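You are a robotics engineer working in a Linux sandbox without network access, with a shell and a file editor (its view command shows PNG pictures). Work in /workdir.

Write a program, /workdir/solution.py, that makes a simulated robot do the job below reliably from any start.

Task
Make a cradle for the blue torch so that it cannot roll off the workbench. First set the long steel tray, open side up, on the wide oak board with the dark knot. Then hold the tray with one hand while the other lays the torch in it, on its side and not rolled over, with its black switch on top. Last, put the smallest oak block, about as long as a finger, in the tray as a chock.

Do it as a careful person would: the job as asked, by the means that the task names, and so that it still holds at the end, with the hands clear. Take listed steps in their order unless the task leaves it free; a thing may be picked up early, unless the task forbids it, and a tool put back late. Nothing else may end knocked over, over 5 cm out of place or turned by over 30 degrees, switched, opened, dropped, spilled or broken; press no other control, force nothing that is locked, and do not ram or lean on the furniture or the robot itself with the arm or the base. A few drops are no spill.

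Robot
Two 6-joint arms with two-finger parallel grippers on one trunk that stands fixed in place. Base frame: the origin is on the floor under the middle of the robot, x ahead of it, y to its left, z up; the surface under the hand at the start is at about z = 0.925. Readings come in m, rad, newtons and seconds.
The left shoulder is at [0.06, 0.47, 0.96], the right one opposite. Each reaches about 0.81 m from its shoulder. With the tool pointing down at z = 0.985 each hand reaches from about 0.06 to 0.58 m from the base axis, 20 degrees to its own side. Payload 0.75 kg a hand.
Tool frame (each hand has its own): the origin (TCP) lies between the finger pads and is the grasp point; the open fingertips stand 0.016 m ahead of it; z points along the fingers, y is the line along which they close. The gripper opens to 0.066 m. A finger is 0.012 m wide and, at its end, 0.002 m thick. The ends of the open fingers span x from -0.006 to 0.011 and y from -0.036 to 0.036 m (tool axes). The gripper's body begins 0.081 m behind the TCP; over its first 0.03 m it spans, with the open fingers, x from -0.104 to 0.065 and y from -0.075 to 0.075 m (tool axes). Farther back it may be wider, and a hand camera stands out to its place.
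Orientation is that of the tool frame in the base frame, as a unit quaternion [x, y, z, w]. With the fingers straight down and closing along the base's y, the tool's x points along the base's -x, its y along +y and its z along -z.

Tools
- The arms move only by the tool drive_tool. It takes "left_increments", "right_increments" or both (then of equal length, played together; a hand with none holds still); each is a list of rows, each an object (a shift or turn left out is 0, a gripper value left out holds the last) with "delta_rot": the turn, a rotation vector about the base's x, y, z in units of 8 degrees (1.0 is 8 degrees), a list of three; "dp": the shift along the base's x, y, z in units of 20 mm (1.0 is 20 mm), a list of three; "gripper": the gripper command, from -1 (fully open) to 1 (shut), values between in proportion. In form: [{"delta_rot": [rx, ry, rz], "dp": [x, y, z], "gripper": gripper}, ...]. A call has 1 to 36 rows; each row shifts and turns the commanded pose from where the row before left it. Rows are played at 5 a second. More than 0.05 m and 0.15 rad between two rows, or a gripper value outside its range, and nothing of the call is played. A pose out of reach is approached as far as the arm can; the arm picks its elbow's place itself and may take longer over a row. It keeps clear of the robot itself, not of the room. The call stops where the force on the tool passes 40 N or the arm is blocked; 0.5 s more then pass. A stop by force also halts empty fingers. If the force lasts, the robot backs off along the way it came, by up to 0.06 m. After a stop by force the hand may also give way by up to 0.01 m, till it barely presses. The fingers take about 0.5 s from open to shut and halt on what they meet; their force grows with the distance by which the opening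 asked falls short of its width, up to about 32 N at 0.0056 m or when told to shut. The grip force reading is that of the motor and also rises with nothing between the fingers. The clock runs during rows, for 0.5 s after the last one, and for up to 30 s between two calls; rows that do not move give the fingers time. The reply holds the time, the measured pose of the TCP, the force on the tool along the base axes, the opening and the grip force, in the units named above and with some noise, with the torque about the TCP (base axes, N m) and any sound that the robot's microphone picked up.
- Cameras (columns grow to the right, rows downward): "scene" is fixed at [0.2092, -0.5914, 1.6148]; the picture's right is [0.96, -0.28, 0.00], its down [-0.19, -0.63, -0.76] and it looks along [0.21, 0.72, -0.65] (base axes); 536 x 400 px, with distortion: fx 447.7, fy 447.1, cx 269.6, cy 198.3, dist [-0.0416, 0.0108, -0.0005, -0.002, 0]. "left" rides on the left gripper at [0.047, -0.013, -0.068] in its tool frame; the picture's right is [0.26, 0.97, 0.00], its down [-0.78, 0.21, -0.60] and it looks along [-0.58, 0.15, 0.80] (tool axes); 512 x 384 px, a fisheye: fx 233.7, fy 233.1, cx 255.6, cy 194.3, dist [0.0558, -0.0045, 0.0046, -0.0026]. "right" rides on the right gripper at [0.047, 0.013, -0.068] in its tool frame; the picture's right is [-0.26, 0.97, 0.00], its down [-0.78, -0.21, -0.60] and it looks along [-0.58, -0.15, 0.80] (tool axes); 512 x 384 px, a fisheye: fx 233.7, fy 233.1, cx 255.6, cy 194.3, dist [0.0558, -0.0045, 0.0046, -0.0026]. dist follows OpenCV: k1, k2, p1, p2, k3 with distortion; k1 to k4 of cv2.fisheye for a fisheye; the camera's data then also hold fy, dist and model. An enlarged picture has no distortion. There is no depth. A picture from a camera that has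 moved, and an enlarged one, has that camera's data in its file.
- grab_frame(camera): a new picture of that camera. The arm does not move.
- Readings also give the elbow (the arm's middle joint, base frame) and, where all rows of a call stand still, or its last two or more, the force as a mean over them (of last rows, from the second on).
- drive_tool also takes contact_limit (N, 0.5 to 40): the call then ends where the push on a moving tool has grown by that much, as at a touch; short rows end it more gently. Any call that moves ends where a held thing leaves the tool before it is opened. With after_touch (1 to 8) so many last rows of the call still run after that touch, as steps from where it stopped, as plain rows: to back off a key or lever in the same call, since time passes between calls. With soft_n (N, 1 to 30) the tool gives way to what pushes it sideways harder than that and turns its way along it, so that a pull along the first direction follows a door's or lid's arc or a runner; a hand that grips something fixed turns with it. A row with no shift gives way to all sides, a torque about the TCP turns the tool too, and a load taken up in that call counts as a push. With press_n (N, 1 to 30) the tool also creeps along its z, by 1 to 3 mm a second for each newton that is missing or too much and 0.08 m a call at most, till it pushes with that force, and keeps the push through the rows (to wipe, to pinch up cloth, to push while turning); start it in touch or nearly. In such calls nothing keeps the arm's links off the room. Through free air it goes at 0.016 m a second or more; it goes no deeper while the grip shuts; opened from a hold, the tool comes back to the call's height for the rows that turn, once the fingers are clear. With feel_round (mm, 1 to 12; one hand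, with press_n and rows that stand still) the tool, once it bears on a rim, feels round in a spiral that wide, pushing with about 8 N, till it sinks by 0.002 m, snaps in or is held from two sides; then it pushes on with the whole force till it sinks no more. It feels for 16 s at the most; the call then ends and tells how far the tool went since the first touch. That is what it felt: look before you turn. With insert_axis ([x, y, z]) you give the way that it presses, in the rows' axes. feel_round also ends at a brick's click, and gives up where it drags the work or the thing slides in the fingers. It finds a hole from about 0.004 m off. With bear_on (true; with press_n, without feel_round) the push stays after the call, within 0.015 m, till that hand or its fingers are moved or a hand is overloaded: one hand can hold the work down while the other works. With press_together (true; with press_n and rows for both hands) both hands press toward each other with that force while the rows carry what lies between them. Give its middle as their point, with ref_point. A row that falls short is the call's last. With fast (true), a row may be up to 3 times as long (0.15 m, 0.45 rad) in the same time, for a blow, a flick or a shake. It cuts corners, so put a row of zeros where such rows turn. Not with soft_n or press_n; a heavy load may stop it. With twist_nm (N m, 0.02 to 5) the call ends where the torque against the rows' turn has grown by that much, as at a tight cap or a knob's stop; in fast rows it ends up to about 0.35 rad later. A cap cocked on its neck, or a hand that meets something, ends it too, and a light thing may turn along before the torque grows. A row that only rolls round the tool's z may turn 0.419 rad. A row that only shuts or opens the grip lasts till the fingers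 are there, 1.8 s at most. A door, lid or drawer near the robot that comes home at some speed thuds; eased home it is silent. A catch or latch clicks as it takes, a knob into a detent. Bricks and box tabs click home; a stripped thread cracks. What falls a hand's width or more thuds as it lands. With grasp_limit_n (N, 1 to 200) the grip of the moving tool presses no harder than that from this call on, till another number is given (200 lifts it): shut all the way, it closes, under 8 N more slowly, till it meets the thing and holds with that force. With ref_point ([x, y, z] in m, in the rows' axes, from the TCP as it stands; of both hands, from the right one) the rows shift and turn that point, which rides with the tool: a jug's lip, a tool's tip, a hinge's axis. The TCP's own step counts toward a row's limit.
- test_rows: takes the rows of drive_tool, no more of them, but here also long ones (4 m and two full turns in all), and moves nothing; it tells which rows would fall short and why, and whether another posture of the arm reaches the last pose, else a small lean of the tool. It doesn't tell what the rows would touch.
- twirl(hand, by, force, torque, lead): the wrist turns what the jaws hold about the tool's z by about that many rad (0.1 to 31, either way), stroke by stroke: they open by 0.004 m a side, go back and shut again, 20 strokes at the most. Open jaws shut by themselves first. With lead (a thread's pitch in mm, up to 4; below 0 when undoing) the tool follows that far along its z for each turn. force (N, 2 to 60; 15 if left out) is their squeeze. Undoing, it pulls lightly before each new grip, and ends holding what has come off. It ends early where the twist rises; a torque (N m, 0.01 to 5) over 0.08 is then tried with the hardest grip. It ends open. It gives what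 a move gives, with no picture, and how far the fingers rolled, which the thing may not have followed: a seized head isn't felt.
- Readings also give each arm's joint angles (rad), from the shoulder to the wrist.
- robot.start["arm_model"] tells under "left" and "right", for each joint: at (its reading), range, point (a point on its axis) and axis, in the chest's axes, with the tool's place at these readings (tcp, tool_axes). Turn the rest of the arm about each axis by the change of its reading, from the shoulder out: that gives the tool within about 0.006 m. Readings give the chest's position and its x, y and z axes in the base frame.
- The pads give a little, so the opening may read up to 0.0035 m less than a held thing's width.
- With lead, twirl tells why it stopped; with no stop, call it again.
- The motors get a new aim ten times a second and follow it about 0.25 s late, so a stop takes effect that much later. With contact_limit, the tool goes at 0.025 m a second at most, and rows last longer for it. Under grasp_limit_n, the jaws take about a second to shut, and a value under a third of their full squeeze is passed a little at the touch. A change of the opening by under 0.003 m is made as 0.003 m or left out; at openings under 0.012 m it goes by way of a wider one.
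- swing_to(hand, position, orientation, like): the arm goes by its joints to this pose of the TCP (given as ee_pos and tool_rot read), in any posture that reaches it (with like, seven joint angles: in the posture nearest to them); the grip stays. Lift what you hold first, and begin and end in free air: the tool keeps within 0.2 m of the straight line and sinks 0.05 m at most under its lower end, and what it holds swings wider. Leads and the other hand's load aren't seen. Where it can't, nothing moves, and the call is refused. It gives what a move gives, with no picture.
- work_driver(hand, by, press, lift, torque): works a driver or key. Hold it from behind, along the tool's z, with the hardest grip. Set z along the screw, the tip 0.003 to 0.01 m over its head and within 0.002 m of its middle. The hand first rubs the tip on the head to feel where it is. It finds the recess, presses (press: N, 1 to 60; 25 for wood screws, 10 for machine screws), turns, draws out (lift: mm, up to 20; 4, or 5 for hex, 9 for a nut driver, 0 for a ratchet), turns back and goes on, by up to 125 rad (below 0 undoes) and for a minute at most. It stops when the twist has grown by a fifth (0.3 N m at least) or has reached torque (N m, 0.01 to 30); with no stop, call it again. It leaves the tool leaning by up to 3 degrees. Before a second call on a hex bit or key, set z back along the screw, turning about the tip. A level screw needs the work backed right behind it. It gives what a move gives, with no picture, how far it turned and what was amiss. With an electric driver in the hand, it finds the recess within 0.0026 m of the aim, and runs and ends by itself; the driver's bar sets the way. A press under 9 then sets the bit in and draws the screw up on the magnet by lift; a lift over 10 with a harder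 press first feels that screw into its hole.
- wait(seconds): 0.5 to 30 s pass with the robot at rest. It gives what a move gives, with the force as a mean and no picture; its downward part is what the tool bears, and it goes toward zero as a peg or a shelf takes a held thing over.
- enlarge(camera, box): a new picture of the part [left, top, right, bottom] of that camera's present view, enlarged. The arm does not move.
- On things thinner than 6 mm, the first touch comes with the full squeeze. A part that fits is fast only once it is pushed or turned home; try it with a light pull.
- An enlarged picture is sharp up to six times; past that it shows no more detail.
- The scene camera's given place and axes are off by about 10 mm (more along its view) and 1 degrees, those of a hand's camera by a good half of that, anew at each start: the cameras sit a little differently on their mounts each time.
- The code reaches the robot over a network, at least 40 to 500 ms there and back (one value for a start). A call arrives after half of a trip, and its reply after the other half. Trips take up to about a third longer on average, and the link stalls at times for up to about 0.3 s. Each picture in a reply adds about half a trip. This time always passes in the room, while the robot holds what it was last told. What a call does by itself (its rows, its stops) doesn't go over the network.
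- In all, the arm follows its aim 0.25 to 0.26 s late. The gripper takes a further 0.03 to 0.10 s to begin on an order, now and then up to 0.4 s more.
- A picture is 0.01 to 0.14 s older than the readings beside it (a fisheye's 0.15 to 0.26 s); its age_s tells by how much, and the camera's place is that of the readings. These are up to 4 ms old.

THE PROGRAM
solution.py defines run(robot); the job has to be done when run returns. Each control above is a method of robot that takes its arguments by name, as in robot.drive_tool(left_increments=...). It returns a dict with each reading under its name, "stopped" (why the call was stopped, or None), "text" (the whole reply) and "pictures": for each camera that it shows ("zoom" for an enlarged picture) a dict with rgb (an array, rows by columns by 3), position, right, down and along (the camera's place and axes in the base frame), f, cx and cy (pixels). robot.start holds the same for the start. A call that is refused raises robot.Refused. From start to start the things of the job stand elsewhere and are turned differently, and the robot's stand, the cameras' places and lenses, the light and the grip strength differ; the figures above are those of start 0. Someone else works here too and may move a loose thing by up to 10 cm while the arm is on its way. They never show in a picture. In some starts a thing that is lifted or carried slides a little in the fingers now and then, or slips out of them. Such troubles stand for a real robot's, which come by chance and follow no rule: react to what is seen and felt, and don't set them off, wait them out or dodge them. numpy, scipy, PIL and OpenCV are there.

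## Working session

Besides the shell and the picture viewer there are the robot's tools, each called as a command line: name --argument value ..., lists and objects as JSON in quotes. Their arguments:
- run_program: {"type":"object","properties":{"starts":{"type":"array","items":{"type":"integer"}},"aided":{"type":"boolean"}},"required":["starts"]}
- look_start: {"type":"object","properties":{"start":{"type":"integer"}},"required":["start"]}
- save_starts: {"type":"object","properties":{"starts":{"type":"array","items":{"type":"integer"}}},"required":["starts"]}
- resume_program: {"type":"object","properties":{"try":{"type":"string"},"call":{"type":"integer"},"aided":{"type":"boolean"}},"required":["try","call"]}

Start 0 reads:
clock: 0.0
left_ee_pos: [0.2699, 0.6384, 1.128]
left_tool_rot: [0.0, 1.0, -0.009, -0.011]
left_ft_force: [0.2, 0.1, 0.1]
left_wrist_torque: [-0.03, 0.05, 0.0]
left_opening: 0.066
left_finger_force: 0.0
left_joint angles: [-0.675, -0.257, 0.0, 1.618, -0.002, 1.81, -0.675]
left_elbow: [0.046, 0.4582, 1.265]
right_ee_pos: [0.2569, -0.1342, 1.1361]
right_tool_rot: [0.0, 1.0, -0.005, -0.003]
right_ft_force: [-0.3, 0.5, 1.2]
right_wrist_torque: [-0.06, 0.02, 0.0]
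right_opening: 0.066
right_finger_force: 0.0
right_joint angles: [1.04, 0.154, 0.0, 1.117, 0.002, 1.881, 1.04]
right_elbow: [0.1128, -0.3799, 1.2469]
chest position: [0.0001, 0.0001, 0.9601]
chest axes: [[1.0, -0.0002, 0.0], [0.0002, 1.0, 0.0], [0.0, 0.0, 1.0]]
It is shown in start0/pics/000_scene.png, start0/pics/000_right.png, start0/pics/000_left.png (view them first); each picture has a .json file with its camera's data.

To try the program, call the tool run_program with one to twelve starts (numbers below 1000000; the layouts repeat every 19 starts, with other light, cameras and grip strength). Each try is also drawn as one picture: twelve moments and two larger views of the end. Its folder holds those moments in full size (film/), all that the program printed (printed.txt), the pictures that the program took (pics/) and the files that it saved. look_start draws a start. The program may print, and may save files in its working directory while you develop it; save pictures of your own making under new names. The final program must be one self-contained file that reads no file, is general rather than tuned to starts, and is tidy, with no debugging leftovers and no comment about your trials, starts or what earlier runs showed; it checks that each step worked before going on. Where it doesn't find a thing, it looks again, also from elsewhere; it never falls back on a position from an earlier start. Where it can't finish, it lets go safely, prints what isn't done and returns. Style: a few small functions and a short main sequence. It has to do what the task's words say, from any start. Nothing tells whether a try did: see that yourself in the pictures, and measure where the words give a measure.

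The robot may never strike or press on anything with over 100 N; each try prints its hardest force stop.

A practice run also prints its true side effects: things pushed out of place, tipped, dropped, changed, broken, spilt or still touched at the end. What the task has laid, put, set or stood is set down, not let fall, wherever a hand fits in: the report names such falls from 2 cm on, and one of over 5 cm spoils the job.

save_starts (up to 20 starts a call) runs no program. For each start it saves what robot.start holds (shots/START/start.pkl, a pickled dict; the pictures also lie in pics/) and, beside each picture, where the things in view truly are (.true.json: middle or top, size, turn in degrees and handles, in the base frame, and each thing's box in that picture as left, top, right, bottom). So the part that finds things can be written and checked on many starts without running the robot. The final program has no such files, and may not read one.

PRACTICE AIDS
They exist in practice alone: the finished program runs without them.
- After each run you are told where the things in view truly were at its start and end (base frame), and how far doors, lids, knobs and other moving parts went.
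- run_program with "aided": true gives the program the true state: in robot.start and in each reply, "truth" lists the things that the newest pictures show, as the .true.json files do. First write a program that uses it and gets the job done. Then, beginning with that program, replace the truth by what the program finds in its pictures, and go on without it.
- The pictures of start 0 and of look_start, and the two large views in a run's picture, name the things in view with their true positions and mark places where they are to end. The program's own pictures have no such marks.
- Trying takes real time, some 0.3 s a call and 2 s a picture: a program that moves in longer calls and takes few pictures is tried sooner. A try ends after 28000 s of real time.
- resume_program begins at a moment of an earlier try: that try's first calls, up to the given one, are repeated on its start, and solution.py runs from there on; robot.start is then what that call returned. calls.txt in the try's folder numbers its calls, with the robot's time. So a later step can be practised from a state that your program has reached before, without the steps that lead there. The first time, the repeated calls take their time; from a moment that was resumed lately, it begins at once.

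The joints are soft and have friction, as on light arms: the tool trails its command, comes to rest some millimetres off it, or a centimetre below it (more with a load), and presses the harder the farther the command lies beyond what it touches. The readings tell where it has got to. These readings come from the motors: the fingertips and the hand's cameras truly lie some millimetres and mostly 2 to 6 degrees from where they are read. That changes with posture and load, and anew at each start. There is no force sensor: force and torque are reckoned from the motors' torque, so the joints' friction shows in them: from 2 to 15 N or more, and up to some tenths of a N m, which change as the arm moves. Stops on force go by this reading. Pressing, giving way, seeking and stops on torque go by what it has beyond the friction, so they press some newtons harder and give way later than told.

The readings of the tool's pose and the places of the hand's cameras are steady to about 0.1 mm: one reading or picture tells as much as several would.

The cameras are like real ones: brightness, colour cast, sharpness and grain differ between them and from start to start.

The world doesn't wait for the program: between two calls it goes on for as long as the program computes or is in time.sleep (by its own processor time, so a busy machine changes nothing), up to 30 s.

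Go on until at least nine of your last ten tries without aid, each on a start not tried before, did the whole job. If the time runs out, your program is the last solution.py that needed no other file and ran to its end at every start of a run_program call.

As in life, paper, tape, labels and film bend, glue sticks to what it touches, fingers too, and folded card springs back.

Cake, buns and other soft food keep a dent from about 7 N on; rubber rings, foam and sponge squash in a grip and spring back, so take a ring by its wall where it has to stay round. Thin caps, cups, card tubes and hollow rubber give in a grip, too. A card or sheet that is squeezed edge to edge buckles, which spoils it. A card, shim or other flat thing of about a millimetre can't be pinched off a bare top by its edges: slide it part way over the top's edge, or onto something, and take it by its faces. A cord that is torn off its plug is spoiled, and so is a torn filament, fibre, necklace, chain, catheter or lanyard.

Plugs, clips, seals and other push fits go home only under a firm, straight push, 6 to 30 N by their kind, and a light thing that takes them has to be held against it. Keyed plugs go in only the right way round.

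```bash
cd /workdir; ls -laR . | head -50; for f in start0/pics/*.json; do echo $f; cat $f; echo; done; nproc; python3 -c "import cv2, scipy, numpy; print(cv2.__version__, scipy.__version__, numpy.__version__)"
```

```text
.:
total 16
drwxr-xr-x  4 agent agent 4096 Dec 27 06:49 .
drwxr-xr-x 22 root  root  4096 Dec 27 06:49 ..
drwxr-xr-x  2 agent agent 4096 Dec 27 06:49 pics
drwxr-xr-x  3 agent agent 4096 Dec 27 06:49 start0

./pics:
total 8
drwxr-xr-x 2 agent agent 4096 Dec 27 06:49 .
drwxr-xr-x 4 agent agent 4096 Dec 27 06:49 ..

./start0:
total 12
drwxr-xr-x 3 agent agent 4096 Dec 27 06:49 .
drwxr-xr-x 4 agent agent 4096 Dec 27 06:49 ..
drwxr-xr-x 2 agent agent 4096 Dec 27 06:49 pics

./start0/pics:
total 868
drwxr-xr-x 2 agent agent   4096 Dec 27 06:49 .
drwxr-xr-x 3 agent agent   4096 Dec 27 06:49 ..
-rw-r--r-- 1 agent agent    274 Jan  1  1970 000_left.json
-rw-r--r-- 1 agent agent 239646 Jan  1  1970 000_left.png
-rw-r--r-- 1 agent agent    278 Jan  1  1970 000_right.json
-rw-r--r-- 1 agent agent 266335 Jan  1  1970 000_right.png
-rw-r--r-- 1 agent agent    278 Jan  1  1970 000_scene.json
-rw-r--r-- 1 agent agent 354431 Jan  1  1970 000_scene.png
start0/pics/000_left.json
{"position": [0.2241, 0.6272, 1.197], "right": [-0.257, 0.9663, -0.0128], "down": [0.7884, 0.2172, 0.5756], "along": [0.5589, 0.1379, -0.8177], "f": 233.7, "cx": 255.6, "cy": 194.3, "fy": 233.1, "dist": [0.0558, -0.0045, 0.0046, -0.0026], "model": "fisheye", "age_s": 0.199}
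start0/pics/000_right.json
{"position": [0.2099, -0.1203, 1.2039], "right": [0.2563, 0.9665, -0.0098], "down": [0.7783, -0.2003, 0.5952], "along": [0.5733, -0.1602, -0.8036], "f": 233.7, "cx": 255.6, "cy": 194.3, "fy": 233.1, "dist": [0.0558, -0.0045, 0.0046, -0.0026], "model": "fisheye", "age_s": 0.234}
start0/pics/000_scene.json
{"position": [0.2092, -0.5914, 1.6148], "right": [0.9592, -0.2828, 0.0], "down": [-0.1852, -0.6282, -0.7557], "along": [0.2137, 0.7248, -0.6549], "f": 447.7, "cx": 269.6, "cy": 198.3, "fy": 447.1, "dist": [-0.0416, 0.0108, -0.0005, -0.002, 0], "model": "radial", "age_s": 0.053}
2
4.12.0 1.16.1 2.3.5
```

View /workdir/start0/pics/000_scene.png

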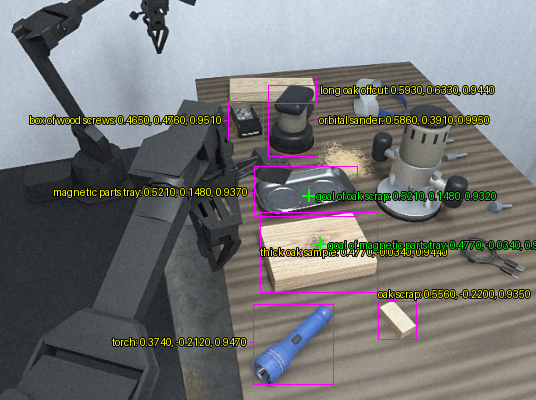

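View /workdir/start0/pics/000_right.png

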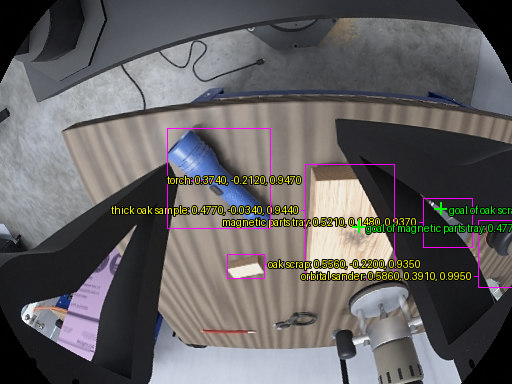

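View /workdir/start0/pics/000_left.png

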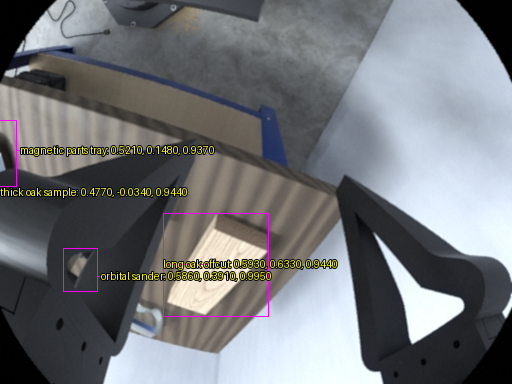

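save_starts --starts '[0,1,2,3,4,5,6,7,8,9,10,11,12,13,14,15,16,17,18,19]'

```text
shots/0: start.pkl, pics/000_scene.true.json, pics/000_right.true.json, pics/000_left.true.json
shots/1: start.pkl, pics/000_scene.true.json, pics/000_right.true.json, pics/000_left.true.json
shots/2: start.pkl, pics/000_scene.true.json, pics/000_right.true.json, pics/000_left.true.json
shots/3: start.pkl, pics/000_scene.true.json, pics/000_right.true.json, pics/000_left.true.json
shots/4: start.pkl, pics/000_scene.true.json, pics/000_right.true.json, pics/000_left.true.json
shots/5: start.pkl, pics/000_scene.true.json, pics/000_right.true.json, pics/000_left.true.json
shots/6: start.pkl, pics/000_scene.true.json, pics/000_right.true.json, pics/000_left.true.json
shots/7: start.pkl, pics/000_scene.true.json, pics/000_right.true.json, pics/000_left.true.json
shots/8: start.pkl, pics/000_scene.true.json, pics/000_right.true.json, pics/000_left.true.json
shots/9: start.pkl, pics/000_scene.true.json, pics/000_right.true.json, pics/000_left.true.json
shots/10: start.pkl, pics/000_scene.true.json, pics/000_right.true.json, pics/000_left.true.json
shots/11: start.pkl, pics/000_scene.true.json, pics/000_right.true.json, pics/000_left.true.json
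shots/12: start.pkl, pics/000_scene.true.json, pics/000_right.true.json, pics/000_left.true.json
shots/13: start.pkl, pics/000_scene.true.json, pics/000_right.true.json, pics/000_left.true.json
shots/14: start.pkl, pics/000_scene.true.json, pics/000_right.true.json, pics/000_left.true.json
shots/15: start.pkl, pics/000_scene.true.json, pics/000_right.true.json, pics/000_left.true.json
shots/16: start.pkl, pics/000_scene.true.json, pics/000_right.true.json, pics/000_left.true.json
shots/17: start.pkl, pics/000_scene.true.json, pics/000_right.true.json, pics/000_left.true.json
shots/18: start.pkl, pics/000_scene.true.json, pics/000_right.true.json, pics/000_left.true.json
shots/19: start.pkl, pics/000_scene.true.json, pics/000_right.true.json, pics/000_left.true.json
```

```bash
cd /workdir; ls shots/0/pics; cat shots/0/pics/000_scene.true.json; echo; python3 -c "
import pickle, numpy as np
d=pickle.load(open('shots/0/start.pkl','rb'))
def show(d,ind=0):
    for k,v in d.items():
        if isinstance(v,dict):
            print(' '*ind,k); show(v,ind+2)
        elif isinstance(v,np.ndarray): print(' '*ind,k,'array',v.shape,v.dtype)
        else: print(' '*ind,k,repr(v))
show(d)
"
```

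```text
000_left.json
000_left.png
000_left.true.json
000_right.json
000_right.png
000_right.true.json
000_scene.json
000_scene.png
000_scene.true.json
{"time_s": 0.0, "things": [{"name": "magnetic parts tray", "centre": [0.521, 0.148, 0.937], "size": [0.125, 0.225, 0.024], "yaw": -90.0, "tilt": 0, "foot_top_z": [0.925, 0.949], "box": [254, 166, 357, 216]}, {"name": "thick oak sample", "centre": [0.477, -0.034, 0.944], "size": [0.14, 0.2, 0.038], "yaw": -94.0, "tilt": 0, "foot_top_z": [0.925, 0.963], "box": [260, 212, 377, 292]}, {"name": "torch", "centre": [0.374, -0.212, 0.947], "size": [0.167, 0.044, 0.044], "yaw": -150.0, "tilt": 0, "foot_top_z": [0.925, 0.969], "handles": [[0.394, -0.2, 0.943]], "box": [253, 304, 333, 384]}, {"name": "magnet tray", "top": [0.521, 0.148, 0.929], "size": [0.103, 0.203], "yaw": -90.0}, {"name": "oak scrap", "centre": [0.556, -0.22, 0.935], "size": [0.06, 0.03, 0.02], "yaw": -77.0, "tilt": 0, "foot_top_z": [0.925, 0.945], "box": [378, 301, 416, 339]}, {"name": "box of wood screws", "centre": [0.465, 0.476, 0.951], "size": [0.112, 0.072, 0.052], "yaw": -90.0, "tilt": 0, "foot_top_z": [0.925, 0.977], "box": [228, 101, 263, 139]}, {"name": "long oak offcut", "centre": [0.593, 0.633, 0.944], "size": [0.09, 0.26, 0.038], "yaw": -104.0, "tilt": 0, "foot_top_z": [0.925, 0.963], "box": [229, 77, 316, 103]}, {"name": "orbital sander", "centre": [0.586, 0.391, 0.995], "size": [0.193, 0.125, 0.14], "yaw": 50.0, "tilt": 0, "foot_top_z": [0.925, 1.065], "box": [268, 85, 315, 156]}]}
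 stopped None
 text 'clock: 0.0\nleft_ee_pos: [0.2699, 0.6384, 1.128]\nleft_tool_rot: [0.0, 1.0, -0.009, -0.011]\nleft_ft_force: [0.2, 0.1, 0.1]\nleft_wrist_torque: [-0.03, 0.05, 0.0]\nleft_opening: 0.066\nleft_finger_force: 0.0\nleft_joint angles: [-0.675, -0.257, 0.0, 1.618, -0.002, 1.81, -0.675]\nleft_elbow: [0.046, 0.4582, 1.265]\nright_ee_pos: [0.2569, -0.1342, 1.1361]\nright_tool_rot: [0.0, 1.0, -0.005, -0.003]\nright_ft_force: [-0.3, 0.5, 1.2]\nright_wrist_torque: [-0.06, 0.02, 0.0]\nright_opening: 0.066\nright_finger_force: 0.0\nright_joint angles: [1.04, 0.154, 0.0, 1.117, 0.002, 1.881, 1.04]\nright_elbow: [0.1128, -0.3799, 1.2469]\nchest position: [0.0001, 0.0001, 0.9601]\nchest axes: [[1.0, -0.0002, 0.0], [0.0002, 1.0, 0.0], [0.0, 0.0, 1.0]]'
 clock 0.0
 left_ee_pos [0.2699, 0.6384, 1.128]
 left_tool_rot [0.0, 1.0, -0.009, -0.011]
 left_ft_force [0.2, 0.1, 0.1]
 left_wrist_torque [-0.03, 0.05, 0.0]
 left_opening 0.066
 left_finger_force 0.0
 left_joint angles [-0.675, -0.257, 0.0, 1.618, -0.002, 1.81, -0.675]
 left_elbow [0.046, 0.4582, 1.265]
 right_ee_pos [0.2569, -0.1342, 1.1361]
 right_tool_rot [0.0, 1.0, -0.005, -0.003]
 right_ft_force [-0.3, 0.5, 1.2]
 right_wrist_torque [-0.06, 0.02, 0.0]
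 right_opening 0.066
 right_finger_force 0.0
 right_joint angles [1.04, 0.154, 0.0, 1.117, 0.002, 1.881, 1.04]
 right_elbow [0.1128, -0.3799, 1.2469]
 chest position [0.0001, 0.0001, 0.9601]
 chest axes [[1.0, -0.0002, 0.0], [0.0002, 1.0, 0.0], [0.0, 0.0, 1.0]]
 pictures
   scene
     position array (3,) float64
     right array (3,) float64
     down array (3,) float64
     along array (3,) float64
     f 447.7
     cx 269.6
     cy 198.3
     fy 447.1
     dist array (5,) float64
     model 'radial'
     age_s 0.053
     rgb array (400, 536, 3) uint8
   right
     position array (3,) float64
     right array (3,) float64
     down array (3,) float64
     along array (3,) float64
     f 233.7
     cx 255.6
     cy 194.3
     fy 233.1
     dist array (4,) float64
     model 'fisheye'
     age_s 0.234
     rgb array (384, 512, 3) uint8
   left
     position array (3,) float64
     right array (3,) float64
     down array (3,) float64
     along array (3,) float64
     f 233.7
     cx 255.6
     cy 194.3
     fy 233.1
     dist array (4,) float64
     model 'fisheye'
     age_s 0.199
     rgb array (384, 512, 3) uint8
 arm_model
   left
     at [-0.67562, -0.25621, 0.0, 1.61792, -0.00087, 1.80973, -0.67579]
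     range [[-3.05433, 3.05433], [-1.81514, 1.22173], [0.0, 0.0], [0.03491, 3.10669], [-3.05433, 3.05433], [-1.8326, 2.19911], [-3.05433, 3.05433]]
     point [[0.06, 0.47, -0.0481], [0.06, 0.47, 0.0], [0.06, 0.47, 0.0], [0.0456, 0.4585, 0.3053], [0.1983, 0.5808, 0.3468], [0.2746, 0.642, 0.3676], [0.2721, 0.6401, 0.2629]]
     axis [[0.0, 0.0, -1.0], [-0.6254, 0.7803, 0.0], [0.0, 0.0, 0.0], [-0.6254, 0.7803, 0.0], [-0.7633, -0.6118, -0.2076], [-0.6255, 0.7802, 0.0009], [0.0238, 0.018, 0.9996]]
     slides [False, False, False, False, False, False, False]
     tcp [0.2699, 0.6384, 0.1679]
     tool_axes [[-0.9997, -0.0007, 0.0231], [-0.0011, 0.9998, -0.018], [-0.0231, -0.018, -0.9996]]
   right
     at [1.03987, 0.15429, 0.0, 1.11701, 0.00157, 1.88094, 1.03987]
     range [[-3.05433, 3.05433], [-1.81514, 1.22173], [0.0, 0.0], [0.03491, 3.10669], [-3.05433, 3.05433], [-1.8326, 2.19911], [-3.05433, 3.05433]]
     point [[0.06, -0.47, -0.048], [0.06, -0.47, 0.0], [0.06, -0.47, 0.0], [0.1131, -0.3795, 0.2873], [0.2099, -0.2147, 0.3463], [0.2582, -0.1323, 0.3758], [0.2576, -0.1332, 0.2711]]
     axis [[0.0, 0.0, 1.0], [-0.8624, 0.5063, 0.0], [0.0, 0.0, 0.0], [-0.8624, 0.5063, 0.0], [0.4837, 0.824, 0.2951], [-0.8626, 0.5059, 0.0014], [-0.0066, -0.0084, -0.9999]]
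     slides [False, False, False, False, False, False, False]
     tcp [0.257, -0.134, 0.1761]
     tool_axes [[-1.0, 0.0003, 0.0058], [0.0002, 1.0, -0.0084], [-0.0058, -0.0084, -0.9999]]
```

```bash
cd /workdir; mkdir -p work; cat > work/mont.py <<'E'
import pickle, numpy as np, cv2, sys
def mont(ims, cols):
    h=max(i.shape[0] for i in ims); w=max(i.shape[1] for i in ims)
    rows=(len(ims)+cols-1)//cols
    M=np.zeros((rows*h,cols*w,3),np.uint8)
    for k,i in enumerate(ims):
        M[(k//cols)*h:(k//cols)*h+i.shape[0],(k%cols)*w:(k%cols)*w+i.shape[1]]=i
    return M
if __name__=='__main__':
  for g in range(0,20,6):
    ims=[]
    for s in range(g,min(g+6,20)):
        d=pickle.load(open(f'shots/{s}/start.pkl','rb'))
        im=d['pictures']['scene']['rgb'][:,:,::-1].copy()
        cv2.putText(im,str(s),(5,25),0,0.8,(0,255,255),2)
        ims.append(im)
    cv2.imwrite(f'work/m{g}.png',mont(ims,3))
E
python3 work/mont.py
```

```text
(no output)
```

View /workdir/work/m0.png

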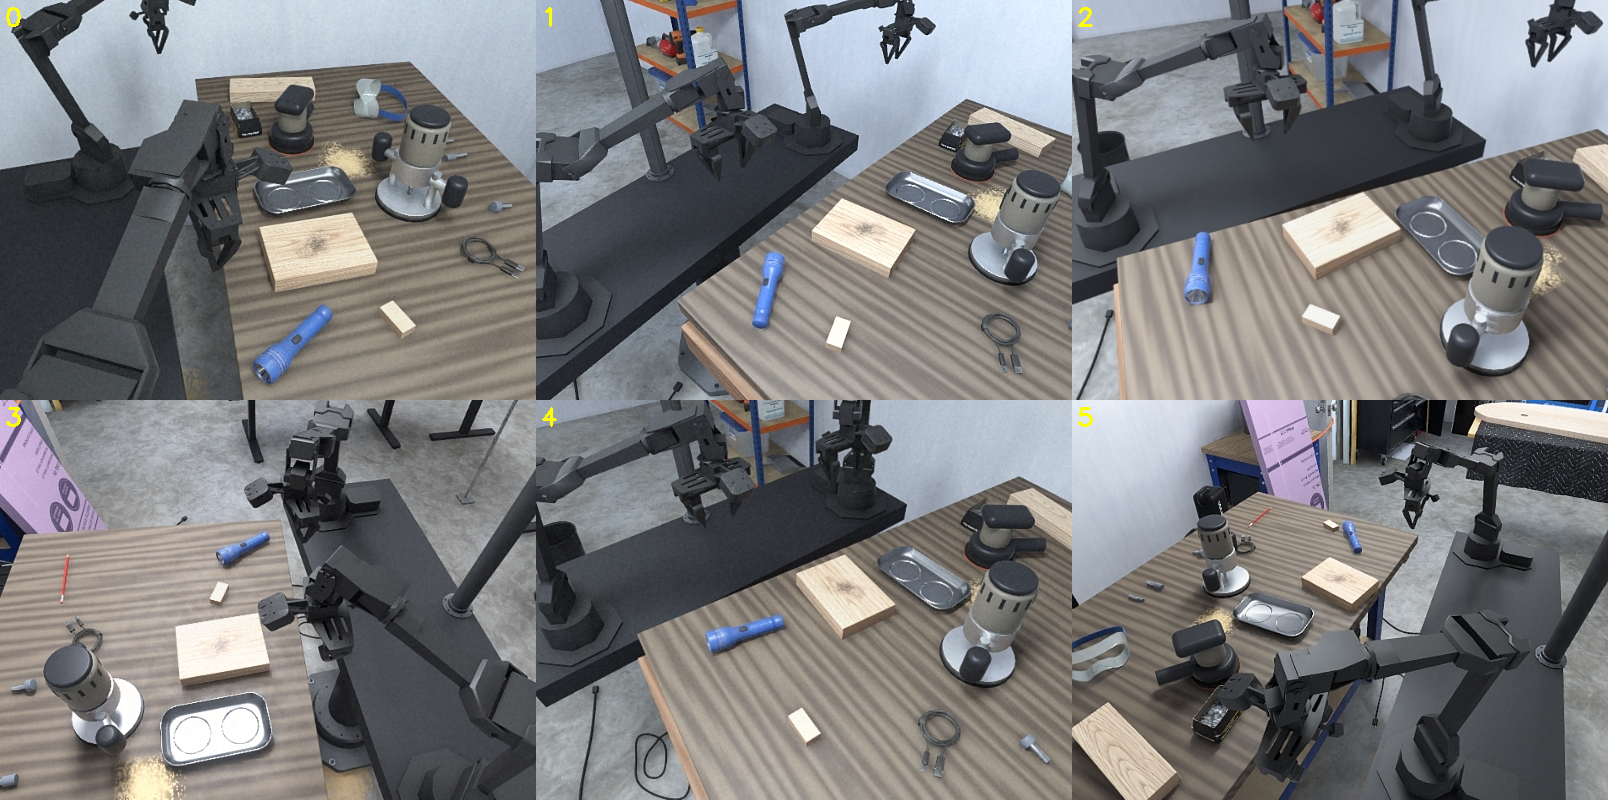

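View /workdir/work/m6.png

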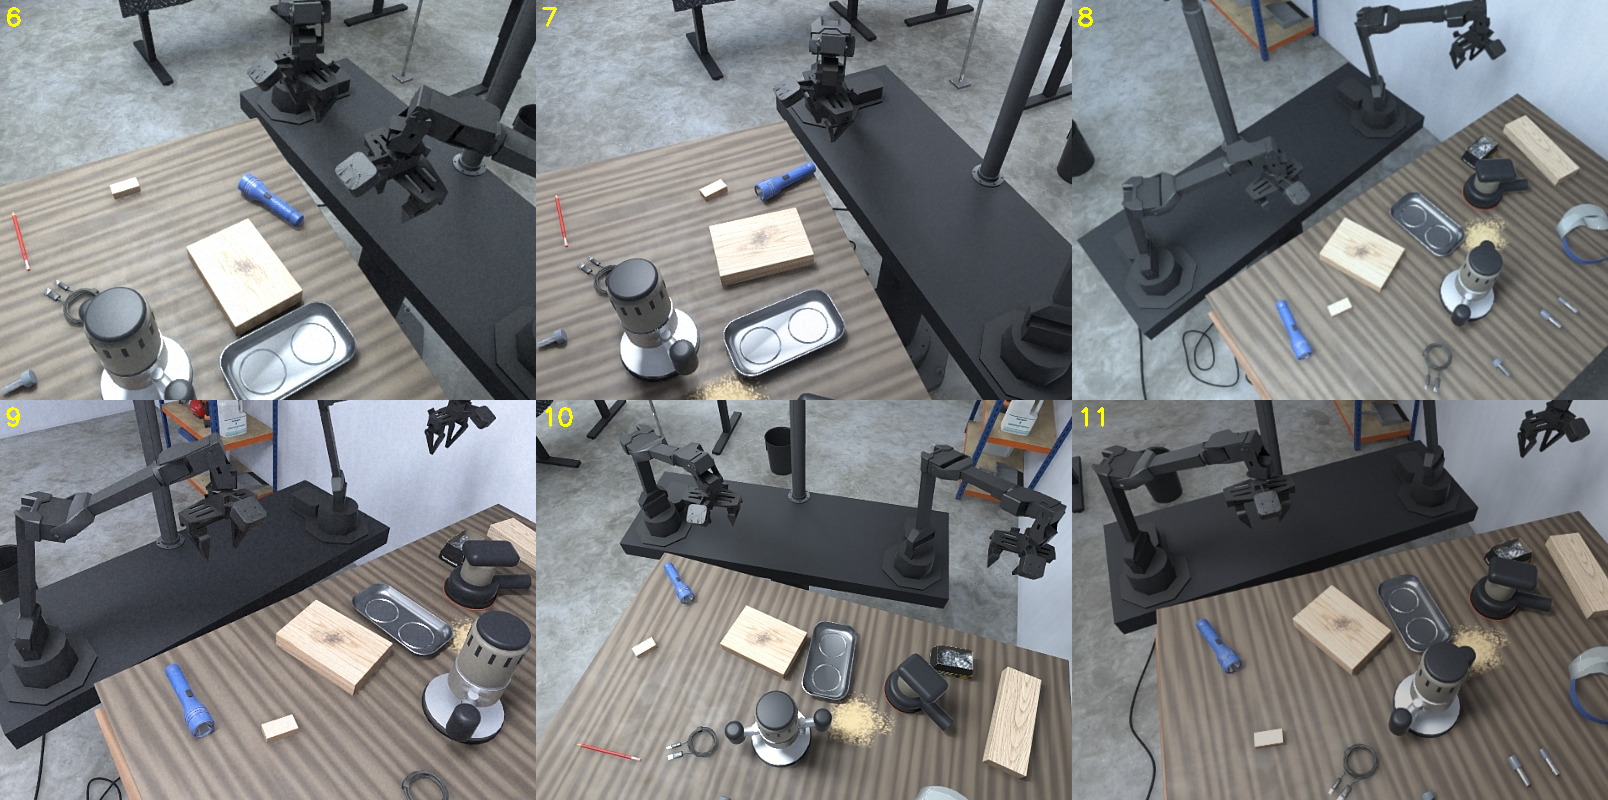

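View /workdir/work/m12.png

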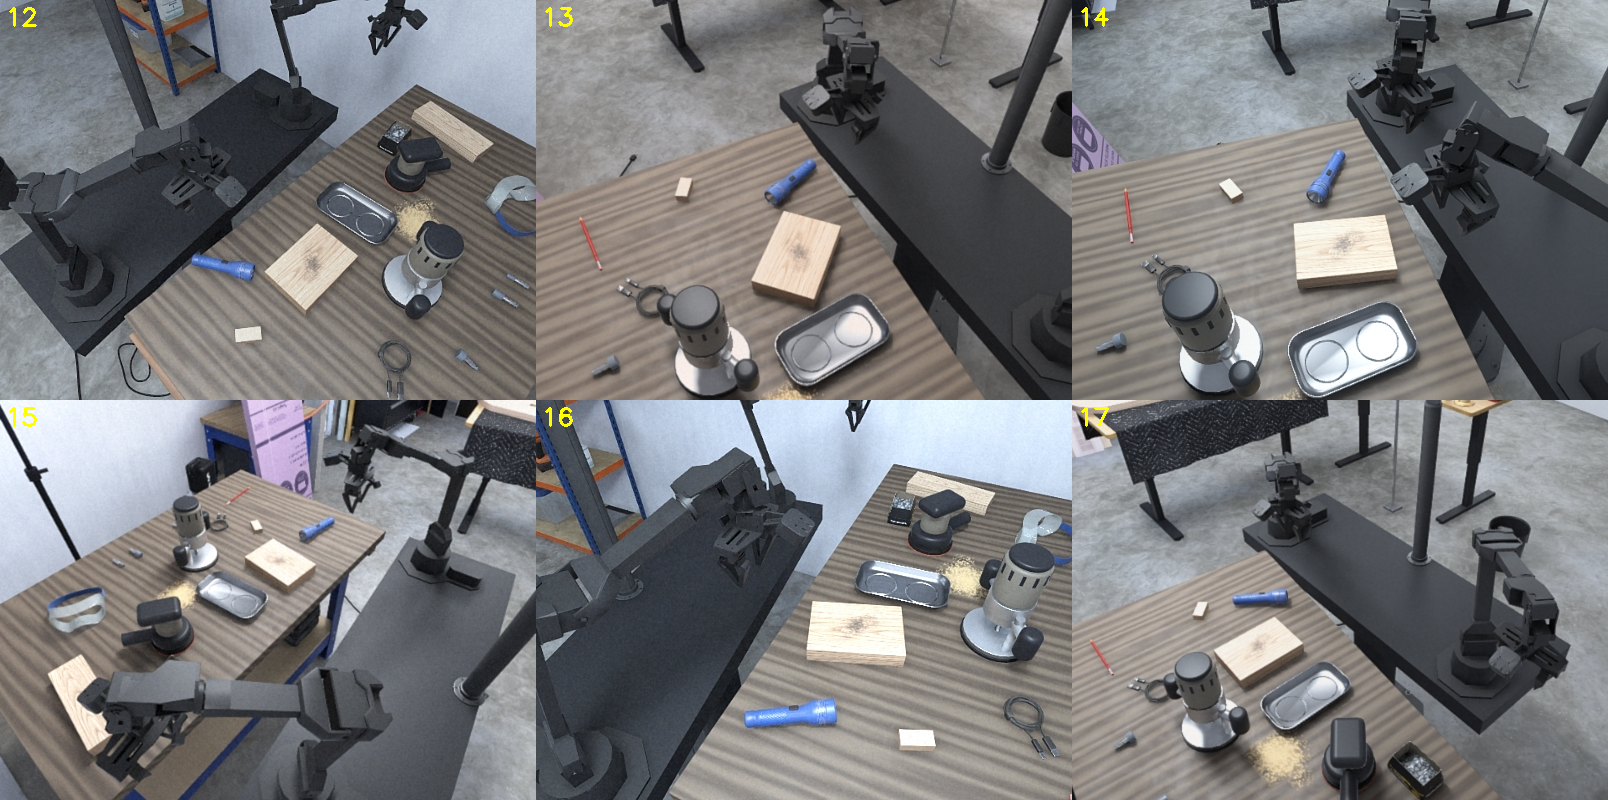

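```bash
cd /workdir; python3 -c "
import json,pickle
for s in range(20):
    seen={}
    for c in ['scene','right','left']:
        for t in json.load(open(f'shots/{s}/pics/000_{c}.true.json'))['things']:
            seen.setdefault(t['name'],t)
    d=pickle.load(open(f'shots/{s}/start.pkl','rb'))
    print('---',s,d['left_ee_pos'],d['right_ee_pos'],d['pictures']['scene']['position'],d['pictures']['scene']['along'],d['chest position'])
    for n,t in sorted(seen.items()):
        if n=='magnet tray': continue
        print('   ',n,t.get('centre'),t['size'],t['yaw'],t.get('handles',''))
"
```

```text
--- 0 [0.2699, 0.6384, 1.128] [0.2569, -0.1342, 1.1361] [ 0.2092 -0.5914  1.6148] [ 0.2137  0.7248 -0.6549] [0.0001, 0.0001, 0.9601]
    box of wood screws [0.465, 0.476, 0.951] [0.112, 0.072, 0.052] -90.0 
    long oak offcut [0.593, 0.633, 0.944] [0.09, 0.26, 0.038] -104.0 
    magnetic parts tray [0.521, 0.148, 0.937] [0.125, 0.225, 0.024] -90.0 
    oak scrap [0.556, -0.22, 0.935] [0.06, 0.03, 0.02] -77.0 
    orbital sander [0.586, 0.391, 0.995] [0.193, 0.125, 0.14] 50.0 
    thick oak sample [0.477, -0.034, 0.944] [0.14, 0.2, 0.038] -94.0 
    torch [0.374, -0.212, 0.947] [0.167, 0.044, 0.044] -150.0 [[0.394, -0.2, 0.943]]
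--- 1 [0.2343, 0.6747, 1.1281] [0.2718, -0.1018, 1.1348] [ 0.7853 -0.5138  1.5997] [-0.4568  0.5959 -0.6605] [-0.0002, -0.0, 0.9602]
    box of wood screws [0.515, 0.626, 0.951] [0.112, 0.072, 0.052] -90.0 
    magnetic parts tray [0.571, 0.298, 0.937] [0.125, 0.225, 0.024] -90.0 
    oak scrap [0.606, -0.176, 0.935] [0.06, 0.03, 0.02] 106.0 
    orbital sander [0.636, 0.541, 0.995] [0.193, 0.125, 0.14] 50.0 
    thick oak sample [0.51, 0.068, 0.944] [0.14, 0.2, 0.038] 94.0 
    torch [0.436, -0.185, 0.947] [0.167, 0.044, 0.044] 120.0 [[0.448, -0.205, 0.943]]
--- 2 [0.2735, 0.6337, 1.1285] [0.2658, -0.116, 1.1351] [ 1.0253 -0.3548  1.6195] [-0.6741  0.3605 -0.6447] [-0.0, 0.0001, 0.9602]
    box of wood screws [0.465, 0.476, 0.951] [0.112, 0.072, 0.052] -90.0 
    long oak offcut [0.593, 0.633, 0.944] [0.09, 0.26, 0.038] -104.0 
    magnetic parts tray [0.521, 0.148, 0.937] [0.125, 0.225, 0.024] -90.0 
    oak scrap [0.584, -0.166, 0.935] [0.06, 0.03, 0.02] -144.0 
    orbital sander [0.586, 0.391, 0.995] [0.193, 0.125, 0.14] 50.0 
    thick oak sample [0.419, -0.037, 0.944] [0.14, 0.2, 0.038] 3.0 
    torch [0.365, -0.317, 0.947] [0.167, 0.044, 0.044] -20.0 [[0.343, -0.31, 0.943]]
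--- 3 [0.2996, 0.1899, 1.136] [0.2739, -0.0956, 1.1353] [0.4888 0.5029 1.7414] [-0.1204 -0.5757 -0.8088] [-0.0001, -0.0001, 0.9599]
    magnetic parts tray [0.521, 0.248, 0.937] [0.125, 0.225, 0.024] -90.0 
    oak scrap [0.469, -0.101, 0.935] [0.06, 0.03, 0.02] 61.0 
    orbital sander [0.586, 0.491, 0.995] [0.193, 0.125, 0.14] 50.0 
    thick oak sample [0.485, 0.065, 0.944] [0.14, 0.2, 0.038] 90.0 
    torch [0.378, -0.247, 0.947] [0.167, 0.044, 0.044] 25.0 [[0.357, -0.258, 0.943]]
--- 4 [0.3002, 0.1886, 1.1363] [0.2633, -0.1214, 1.1355] [ 0.9163 -0.4183  1.6048] [-0.5629  0.4336 -0.7037] [-0.0001, -0.0001, 0.9601]
    magnetic parts tray [0.521, 0.248, 0.937] [0.125, 0.225, 0.024] -90.0 
    oak scrap [0.65, -0.211, 0.935] [0.06, 0.03, 0.02] -5.0 
    orbital sander [0.586, 0.491, 0.995] [0.193, 0.125, 0.14] 50.0 
    thick oak sample [0.449, 0.06, 0.944] [0.14, 0.2, 0.038] 82.0 
    torch [0.405, -0.176, 0.947] [0.167, 0.044, 0.044] -104.0 [[0.41, -0.153, 0.943]]
--- 5 [0.2543, 0.6555, 1.1287] [0.271, -0.103, 1.1352] [0.0794 0.8828 1.6903] [ 0.2988 -0.6862 -0.6632] [0.0002, -0.0003, 0.9601]
    box of wood screws [0.515, 0.576, 0.951] [0.112, 0.072, 0.052] -90.0 
    long oak offcut [0.642, 0.733, 0.944] [0.09, 0.26, 0.038] -104.0 
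    magnetic parts tray [0.571, 0.248, 0.937] [0.125, 0.225, 0.024] -90.0 
    oak scrap [0.623, -0.274, 0.935] [0.06, 0.03, 0.02] -26.0 
    orbital sander [0.636, 0.491, 0.995] [0.193, 0.125, 0.14] 50.0 
    thick oak sample [0.45, 0.046, 0.944] [0.14, 0.2, 0.038] 74.0 
    torch [0.511, -0.217, 0.947] [0.167, 0.044, 0.044] -55.0 [[0.497, -0.198, 0.943]]
--- 6 [0.3006, 0.188, 1.1366] [0.278, -0.084, 1.1345] [0.7367 0.527  1.7107] [-0.3308 -0.5774 -0.7464] [0.0, -0.0001, 0.96]
    magnetic parts tray [0.521, 0.248, 0.937] [0.125, 0.225, 0.024] -90.0 
    oak scrap [0.636, -0.269, 0.935] [0.06, 0.03, 0.02] -4.0 
    orbital sander [0.586, 0.491, 0.995] [0.193, 0.125, 0.14] 50.0 
    thick oak sample [0.514, 0.068, 0.944] [0.14, 0.2, 0.038] -178.0 
    torch [0.374, -0.066, 0.947] [0.167, 0.044, 0.044] -73.0 [[0.366, -0.044, 0.943]]
--- 7 [0.2383, 0.6714, 1.1275] [0.2836, -0.0613, 1.1348] [0.7032 0.7033 1.842 ] [-0.2954 -0.6192 -0.7276] [0.0002, 0.0001, 0.96]
    box of wood screws [0.465, 0.576, 0.951] [0.112, 0.072, 0.052] -90.0 
    long oak offcut [0.593, 0.733, 0.944] [0.09, 0.26, 0.038] -104.0 
    magnetic parts tray [0.521, 0.248, 0.937] [0.125, 0.225, 0.024] -90.0 
    oak scrap [0.522, -0.174, 0.935] [0.06, 0.03, 0.02] -168.0 
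    orbital sander [0.586, 0.491, 0.995] [0.193, 0.125, 0.14] 50.0 
    thick oak sample [0.484, 0.036, 0.944] [0.14, 0.2, 0.038] -99.0 
    torch [0.349, -0.125, 0.947] [0.167, 0.044, 0.044] 12.0 [[0.326, -0.131, 0.943]]
--- 8 [0.2633, 0.6463, 1.1264] [0.2594, -0.1291, 1.1358] [ 0.8688 -0.4682  2.1799] [-0.3825  0.3552 -0.853 ] [-0.0, -0.0001, 0.96]
    box of wood screws [0.465, 0.526, 0.951] [0.112, 0.072, 0.052] -90.0 
    long oak offcut [0.593, 0.683, 0.944] [0.09, 0.26, 0.038] -104.0 
    magnetic parts tray [0.521, 0.198, 0.937] [0.125, 0.225, 0.024] -90.0 
    oak scrap [0.532, -0.166, 0.935] [0.06, 0.03, 0.02] 72.0 
    orbital sander [0.586, 0.441, 0.995] [0.193, 0.125, 0.14] 50.0 
    thick oak sample [0.461, -0.012, 0.944] [0.14, 0.2, 0.038] -75.0 
    torch [0.49, -0.296, 0.947] [0.167, 0.044, 0.044] -17.0 [[0.467, -0.29, 0.943]]
--- 9 [0.2608, 0.6484, 1.1277] [0.2725, -0.0993, 1.1355] [ 0.8729 -0.4539  1.6509] [-0.5748  0.4531 -0.6814] [-0.0001, -0.0001, 0.9602]
    box of wood screws [0.465, 0.526, 0.951] [0.112, 0.072, 0.052] -90.0 
    long oak offcut [0.593, 0.683, 0.944] [0.09, 0.26, 0.038] -104.0 
    magnetic parts tray [0.521, 0.198, 0.937] [0.125, 0.225, 0.024] -90.0 
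    oak scrap [0.563, -0.186, 0.935] [0.06, 0.03, 0.02] -108.0 
    orbital sander [0.586, 0.441, 0.995] [0.193, 0.125, 0.14] 50.0 
    thick oak sample [0.483, 0.025, 0.944] [0.14, 0.2, 0.038] -80.0 
    torch [0.404, -0.284, 0.947] [0.167, 0.044, 0.044] -9.0 [[0.381, -0.281, 0.943]]
--- 10 [0.255, 0.6557, 1.1318] [0.2655, -0.117, 1.1355] [0.9397 0.2492 1.8993] [-0.5188 -0.1076 -0.8481] [-0.0, 0.0001, 0.96]
    box of wood screws [0.465, 0.576, 0.951] [0.112, 0.072, 0.052] -90.0 
    long oak offcut [0.592, 0.733, 0.944] [0.09, 0.26, 0.038] -104.0 
    magnetic parts tray [0.521, 0.248, 0.937] [0.125, 0.225, 0.024] -90.0 
    oak scrap [0.593, -0.268, 0.935] [0.06, 0.03, 0.02] 138.0 
    orbital sander [0.586, 0.491, 0.995] [0.193, 0.125, 0.14] 50.0 
    thick oak sample [0.506, 0.058, 0.944] [0.14, 0.2, 0.038] -15.0 
    torch [0.363, -0.261, 0.947] [0.167, 0.044, 0.044] 45.0 [[0.347, -0.278, 0.943]]
--- 11 [0.2791, 0.625, 1.1273] [0.2567, -0.135, 1.1358] [ 0.9777 -0.2334  1.8332] [-0.5184  0.2175 -0.827 ] [0.0, 0.0, 0.9599]
    box of wood screws [0.465, 0.476, 0.951] [0.112, 0.072, 0.052] -90.0 
    long oak offcut [0.593, 0.633, 0.944] [0.09, 0.26, 0.038] -104.0 
    magnetic parts tray [0.521, 0.148, 0.937] [0.125, 0.225, 0.024] -90.0 
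    oak scrap [0.684, -0.283, 0.935] [0.06, 0.03, 0.02] 77.0 
    orbital sander [0.586, 0.391, 0.995] [0.193, 0.125, 0.14] 50.0 
    thick oak sample [0.496, -0.039, 0.944] [0.14, 0.2, 0.038] 114.0 
    torch [0.421, -0.333, 0.947] [0.167, 0.044, 0.044] 16.0 [[0.399, -0.34, 0.943]]
--- 12 [0.2766, 0.6289, 1.1307] [0.3034, -0.1836, 1.1673] [ 0.7091 -0.431   1.805 ] [-0.3766  0.4349 -0.8179] [0.0002, 0.0001, 0.96]
    box of wood screws [0.465, 0.476, 0.951] [0.112, 0.072, 0.052] -90.0 
    long oak offcut [0.593, 0.633, 0.944] [0.09, 0.26, 0.038] -104.0 
    magnetic parts tray [0.521, 0.148, 0.937] [0.125, 0.225, 0.024] -90.0 
    oak scrap [0.513, -0.299, 0.935] [0.06, 0.03, 0.02] 46.0 
    orbital sander [0.586, 0.391, 0.995] [0.193, 0.125, 0.14] 50.0 
    thick oak sample [0.524, -0.069, 0.944] [0.14, 0.2, 0.038] -5.0 
    torch [0.346, -0.213, 0.947] [0.167, 0.044, 0.044] 25.0 [[0.325, -0.223, 0.943]]
--- 13 [0.2493, 0.6617, 1.1473] [0.2797, -0.0763, 1.1346] [0.8052 0.6139 1.9112] [-0.3323 -0.5514 -0.7652] [-0.0001, -0.0001, 0.96]
    box of wood screws [0.465, 0.576, 0.951] [0.112, 0.072, 0.052] -90.0 
    long oak offcut [0.593, 0.733, 0.944] [0.09, 0.26, 0.038] -104.0 
    magnetic parts tray [0.521, 0.248, 0.937] [0.125, 0.225, 0.024] -90.0 
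    oak scrap [0.623, -0.277, 0.935] [0.06, 0.03, 0.02] -125.0 
    orbital sander [0.586, 0.491, 0.995] [0.193, 0.125, 0.14] 50.0 
    thick oak sample [0.484, 0.047, 0.944] [0.14, 0.2, 0.038] 131.0 
    torch [0.38, -0.159, 0.947] [0.167, 0.044, 0.044] 20.0 [[0.358, -0.168, 0.943]]
--- 14 [0.3104, 0.1716, 1.1355] [0.2747, -0.0944, 1.1349] [0.6497 0.5407 1.7286] [-0.2512 -0.5931 -0.765 ] [-0.0001, -0.0, 0.96]
    magnetic parts tray [0.521, 0.248, 0.937] [0.125, 0.225, 0.024] -90.0 
    oak scrap [0.636, -0.215, 0.935] [0.06, 0.03, 0.02] 107.0 
    orbital sander [0.586, 0.491, 0.995] [0.193, 0.125, 0.14] 50.0 
    thick oak sample [0.457, 0.048, 0.944] [0.14, 0.2, 0.038] -106.0 
    torch [0.407, -0.169, 0.947] [0.167, 0.044, 0.044] 46.0 [[0.391, -0.186, 0.943]]
    wood router [0.744, 0.164, 1.039] [0.242, 0.15, 0.228] -70.0 
--- 15 [0.2731, 0.6343, 1.1289] [0.2955, -0.1956, 1.1692] [-0.0145  0.7036  1.7404] [ 0.3775 -0.5681 -0.7313] [-0.0001, -0.0001, 0.9602]
    box of wood screws [0.465, 0.476, 0.951] [0.112, 0.072, 0.052] -90.0 
    long oak offcut [0.593, 0.633, 0.944] [0.09, 0.26, 0.038] -104.0 
    magnetic parts tray [0.521, 0.148, 0.937] [0.125, 0.225, 0.024] -90.0 
    oak scrap [0.669, -0.192, 0.935] [0.06, 0.03, 0.02] -37.0 
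    orbital sander [0.586, 0.391, 0.995] [0.193, 0.125, 0.14] 50.0 
    thick oak sample [0.47, -0.051, 0.944] [0.14, 0.2, 0.038] 80.0 
    torch [0.463, -0.306, 0.947] [0.167, 0.044, 0.044] 76.0 [[0.458, -0.329, 0.943]]
--- 16 [0.274, 0.6321, 1.1266] [0.2639, -0.1208, 1.1355] [ 0.5472 -0.6301  1.6169] [-0.2376  0.6692 -0.7041] [-0.0001, -0.0001, 0.9601]
    box of wood screws [0.465, 0.476, 0.951] [0.112, 0.072, 0.052] -90.0 
    long oak offcut [0.592, 0.633, 0.944] [0.09, 0.26, 0.038] -104.0 
    magnetic parts tray [0.521, 0.148, 0.937] [0.125, 0.225, 0.024] -90.0 
    oak scrap [0.615, -0.243, 0.935] [0.06, 0.03, 0.02] 17.0 
    orbital sander [0.586, 0.391, 0.995] [0.193, 0.125, 0.14] 50.0 
    thick oak sample [0.453, -0.041, 0.944] [0.14, 0.2, 0.038] 104.0 
    torch [0.39, -0.272, 0.947] [0.167, 0.044, 0.044] 23.0 [[0.369, -0.282, 0.943]]
--- 17 [0.2229, 0.6838, 1.1289] [0.283, -0.0636, 1.1349] [0.9526 0.9969 1.9894] [-0.4777 -0.5786 -0.661 ] [-0.0002, 0.0001, 0.9601]
    box of wood screws [0.465, 0.626, 0.951] [0.112, 0.072, 0.052] -90.0 
    long oak offcut [0.593, 0.783, 0.944] [0.09, 0.26, 0.038] -104.0 
    magnetic parts tray [0.521, 0.298, 0.937] [0.125, 0.225, 0.024] -90.0 
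    oak scrap [0.571, -0.167, 0.935] [0.06, 0.03, 0.02] -134.0 
    orbital sander [0.586, 0.541, 0.995] [0.193, 0.125, 0.14] 50.0 
    thick oak sample [0.53, 0.096, 0.944] [0.14, 0.2, 0.038] -90.0 
    torch [0.408, -0.088, 0.947] [0.167, 0.044, 0.044] 141.0 [[0.426, -0.102, 0.943]]
--- 18 [0.2415, 0.6684, 1.1276] [0.2788, -0.0818, 1.1344] [1.3251 0.4196 2.0022] [-0.7043 -0.156  -0.6926] [-0.0, -0.0001, 0.96]
    box of wood screws [0.465, 0.576, 0.951] [0.112, 0.072, 0.052] -90.0 
    long oak offcut [0.592, 0.733, 0.944] [0.09, 0.26, 0.038] -104.0 
    magnetic parts tray [0.521, 0.248, 0.937] [0.125, 0.225, 0.024] -90.0 
    oak scrap [0.594, -0.112, 0.935] [0.06, 0.03, 0.02] 114.0 
    orbital sander [0.586, 0.491, 0.995] [0.193, 0.125, 0.14] 50.0 
    thick oak sample [0.478, 0.049, 0.944] [0.14, 0.2, 0.038] -102.0 
    torch [0.421, -0.226, 0.947] [0.167, 0.044, 0.044] 3.0 [[0.398, -0.228, 0.943]]
--- 19 [0.27, 0.6383, 1.1283] [0.2655, -0.1161, 1.1562] [0.5663 0.8828 1.7019] [-0.2455 -0.7162 -0.6533] [-0.0001, 0.0002, 0.9599]
    box of wood screws [0.465, 0.476, 0.951] [0.112, 0.072, 0.052] -90.0 
    long oak offcut [0.593, 0.633, 0.944] [0.09, 0.26, 0.038] -104.0 
    magnetic parts tray [0.521, 0.148, 0.937] [0.125, 0.225, 0.024] -90.0 
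    oak scrap [0.556, -0.22, 0.935] [0.06, 0.03, 0.02] -77.0 
    orbital sander [0.586, 0.391, 0.995] [0.193, 0.125, 0.14] 50.0 
    thick oak sample [0.477, -0.034, 0.944] [0.14, 0.2, 0.038] -94.0 
    torch [0.374, -0.212, 0.947] [0.167, 0.044, 0.044] -150.0 [[0.394, -0.2, 0.943]]
```

```bash
cd /workdir; cat > solution.py <<'E'
import numpy as np, os, time
def run(robot):
    print(os.getcwd(), [m for m in dir(robot) if not m.startswith('_')])
    print(robot.start.keys())
    for box in ([310,110,450,240],[270,10,390,150],[200,290,360,400],[220,140,300,215]):
        r=robot.enlarge(camera='scene', box=box)
        print(r['text'], {k:(v if k!='rgb' else v.shape) for k,v in r['pictures']['zoom'].items()})
    r=robot.drive_tool(right_increments=[{'dp':[0.5,0,0]}]*4)
    print(r['text']); print(r.keys(), r['pictures'].keys())
    r=robot.test_rows(right_increments=[{'dp':[20,0,0]}])
    print(r['text']); print(r.keys())
    r=robot.test_rows(right_increments=[{'dp':[0,10,0]}])
    print(r['text']); print(r.keys())
    r=robot.grab_frame(camera='right')
    print(r['text']); print(r.keys())
    print(r.get('truth'))
    r=robot.enlarge(camera='right', box=[128,96,384,288])
    print(r['text'], {k:(v if k!='rgb' else v.shape) for k,v in r['pictures']['zoom'].items()})
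    r=robot.wait(seconds=0.5)
    print(r['text']); print(r.keys())
E
```

```text
(no output)
```

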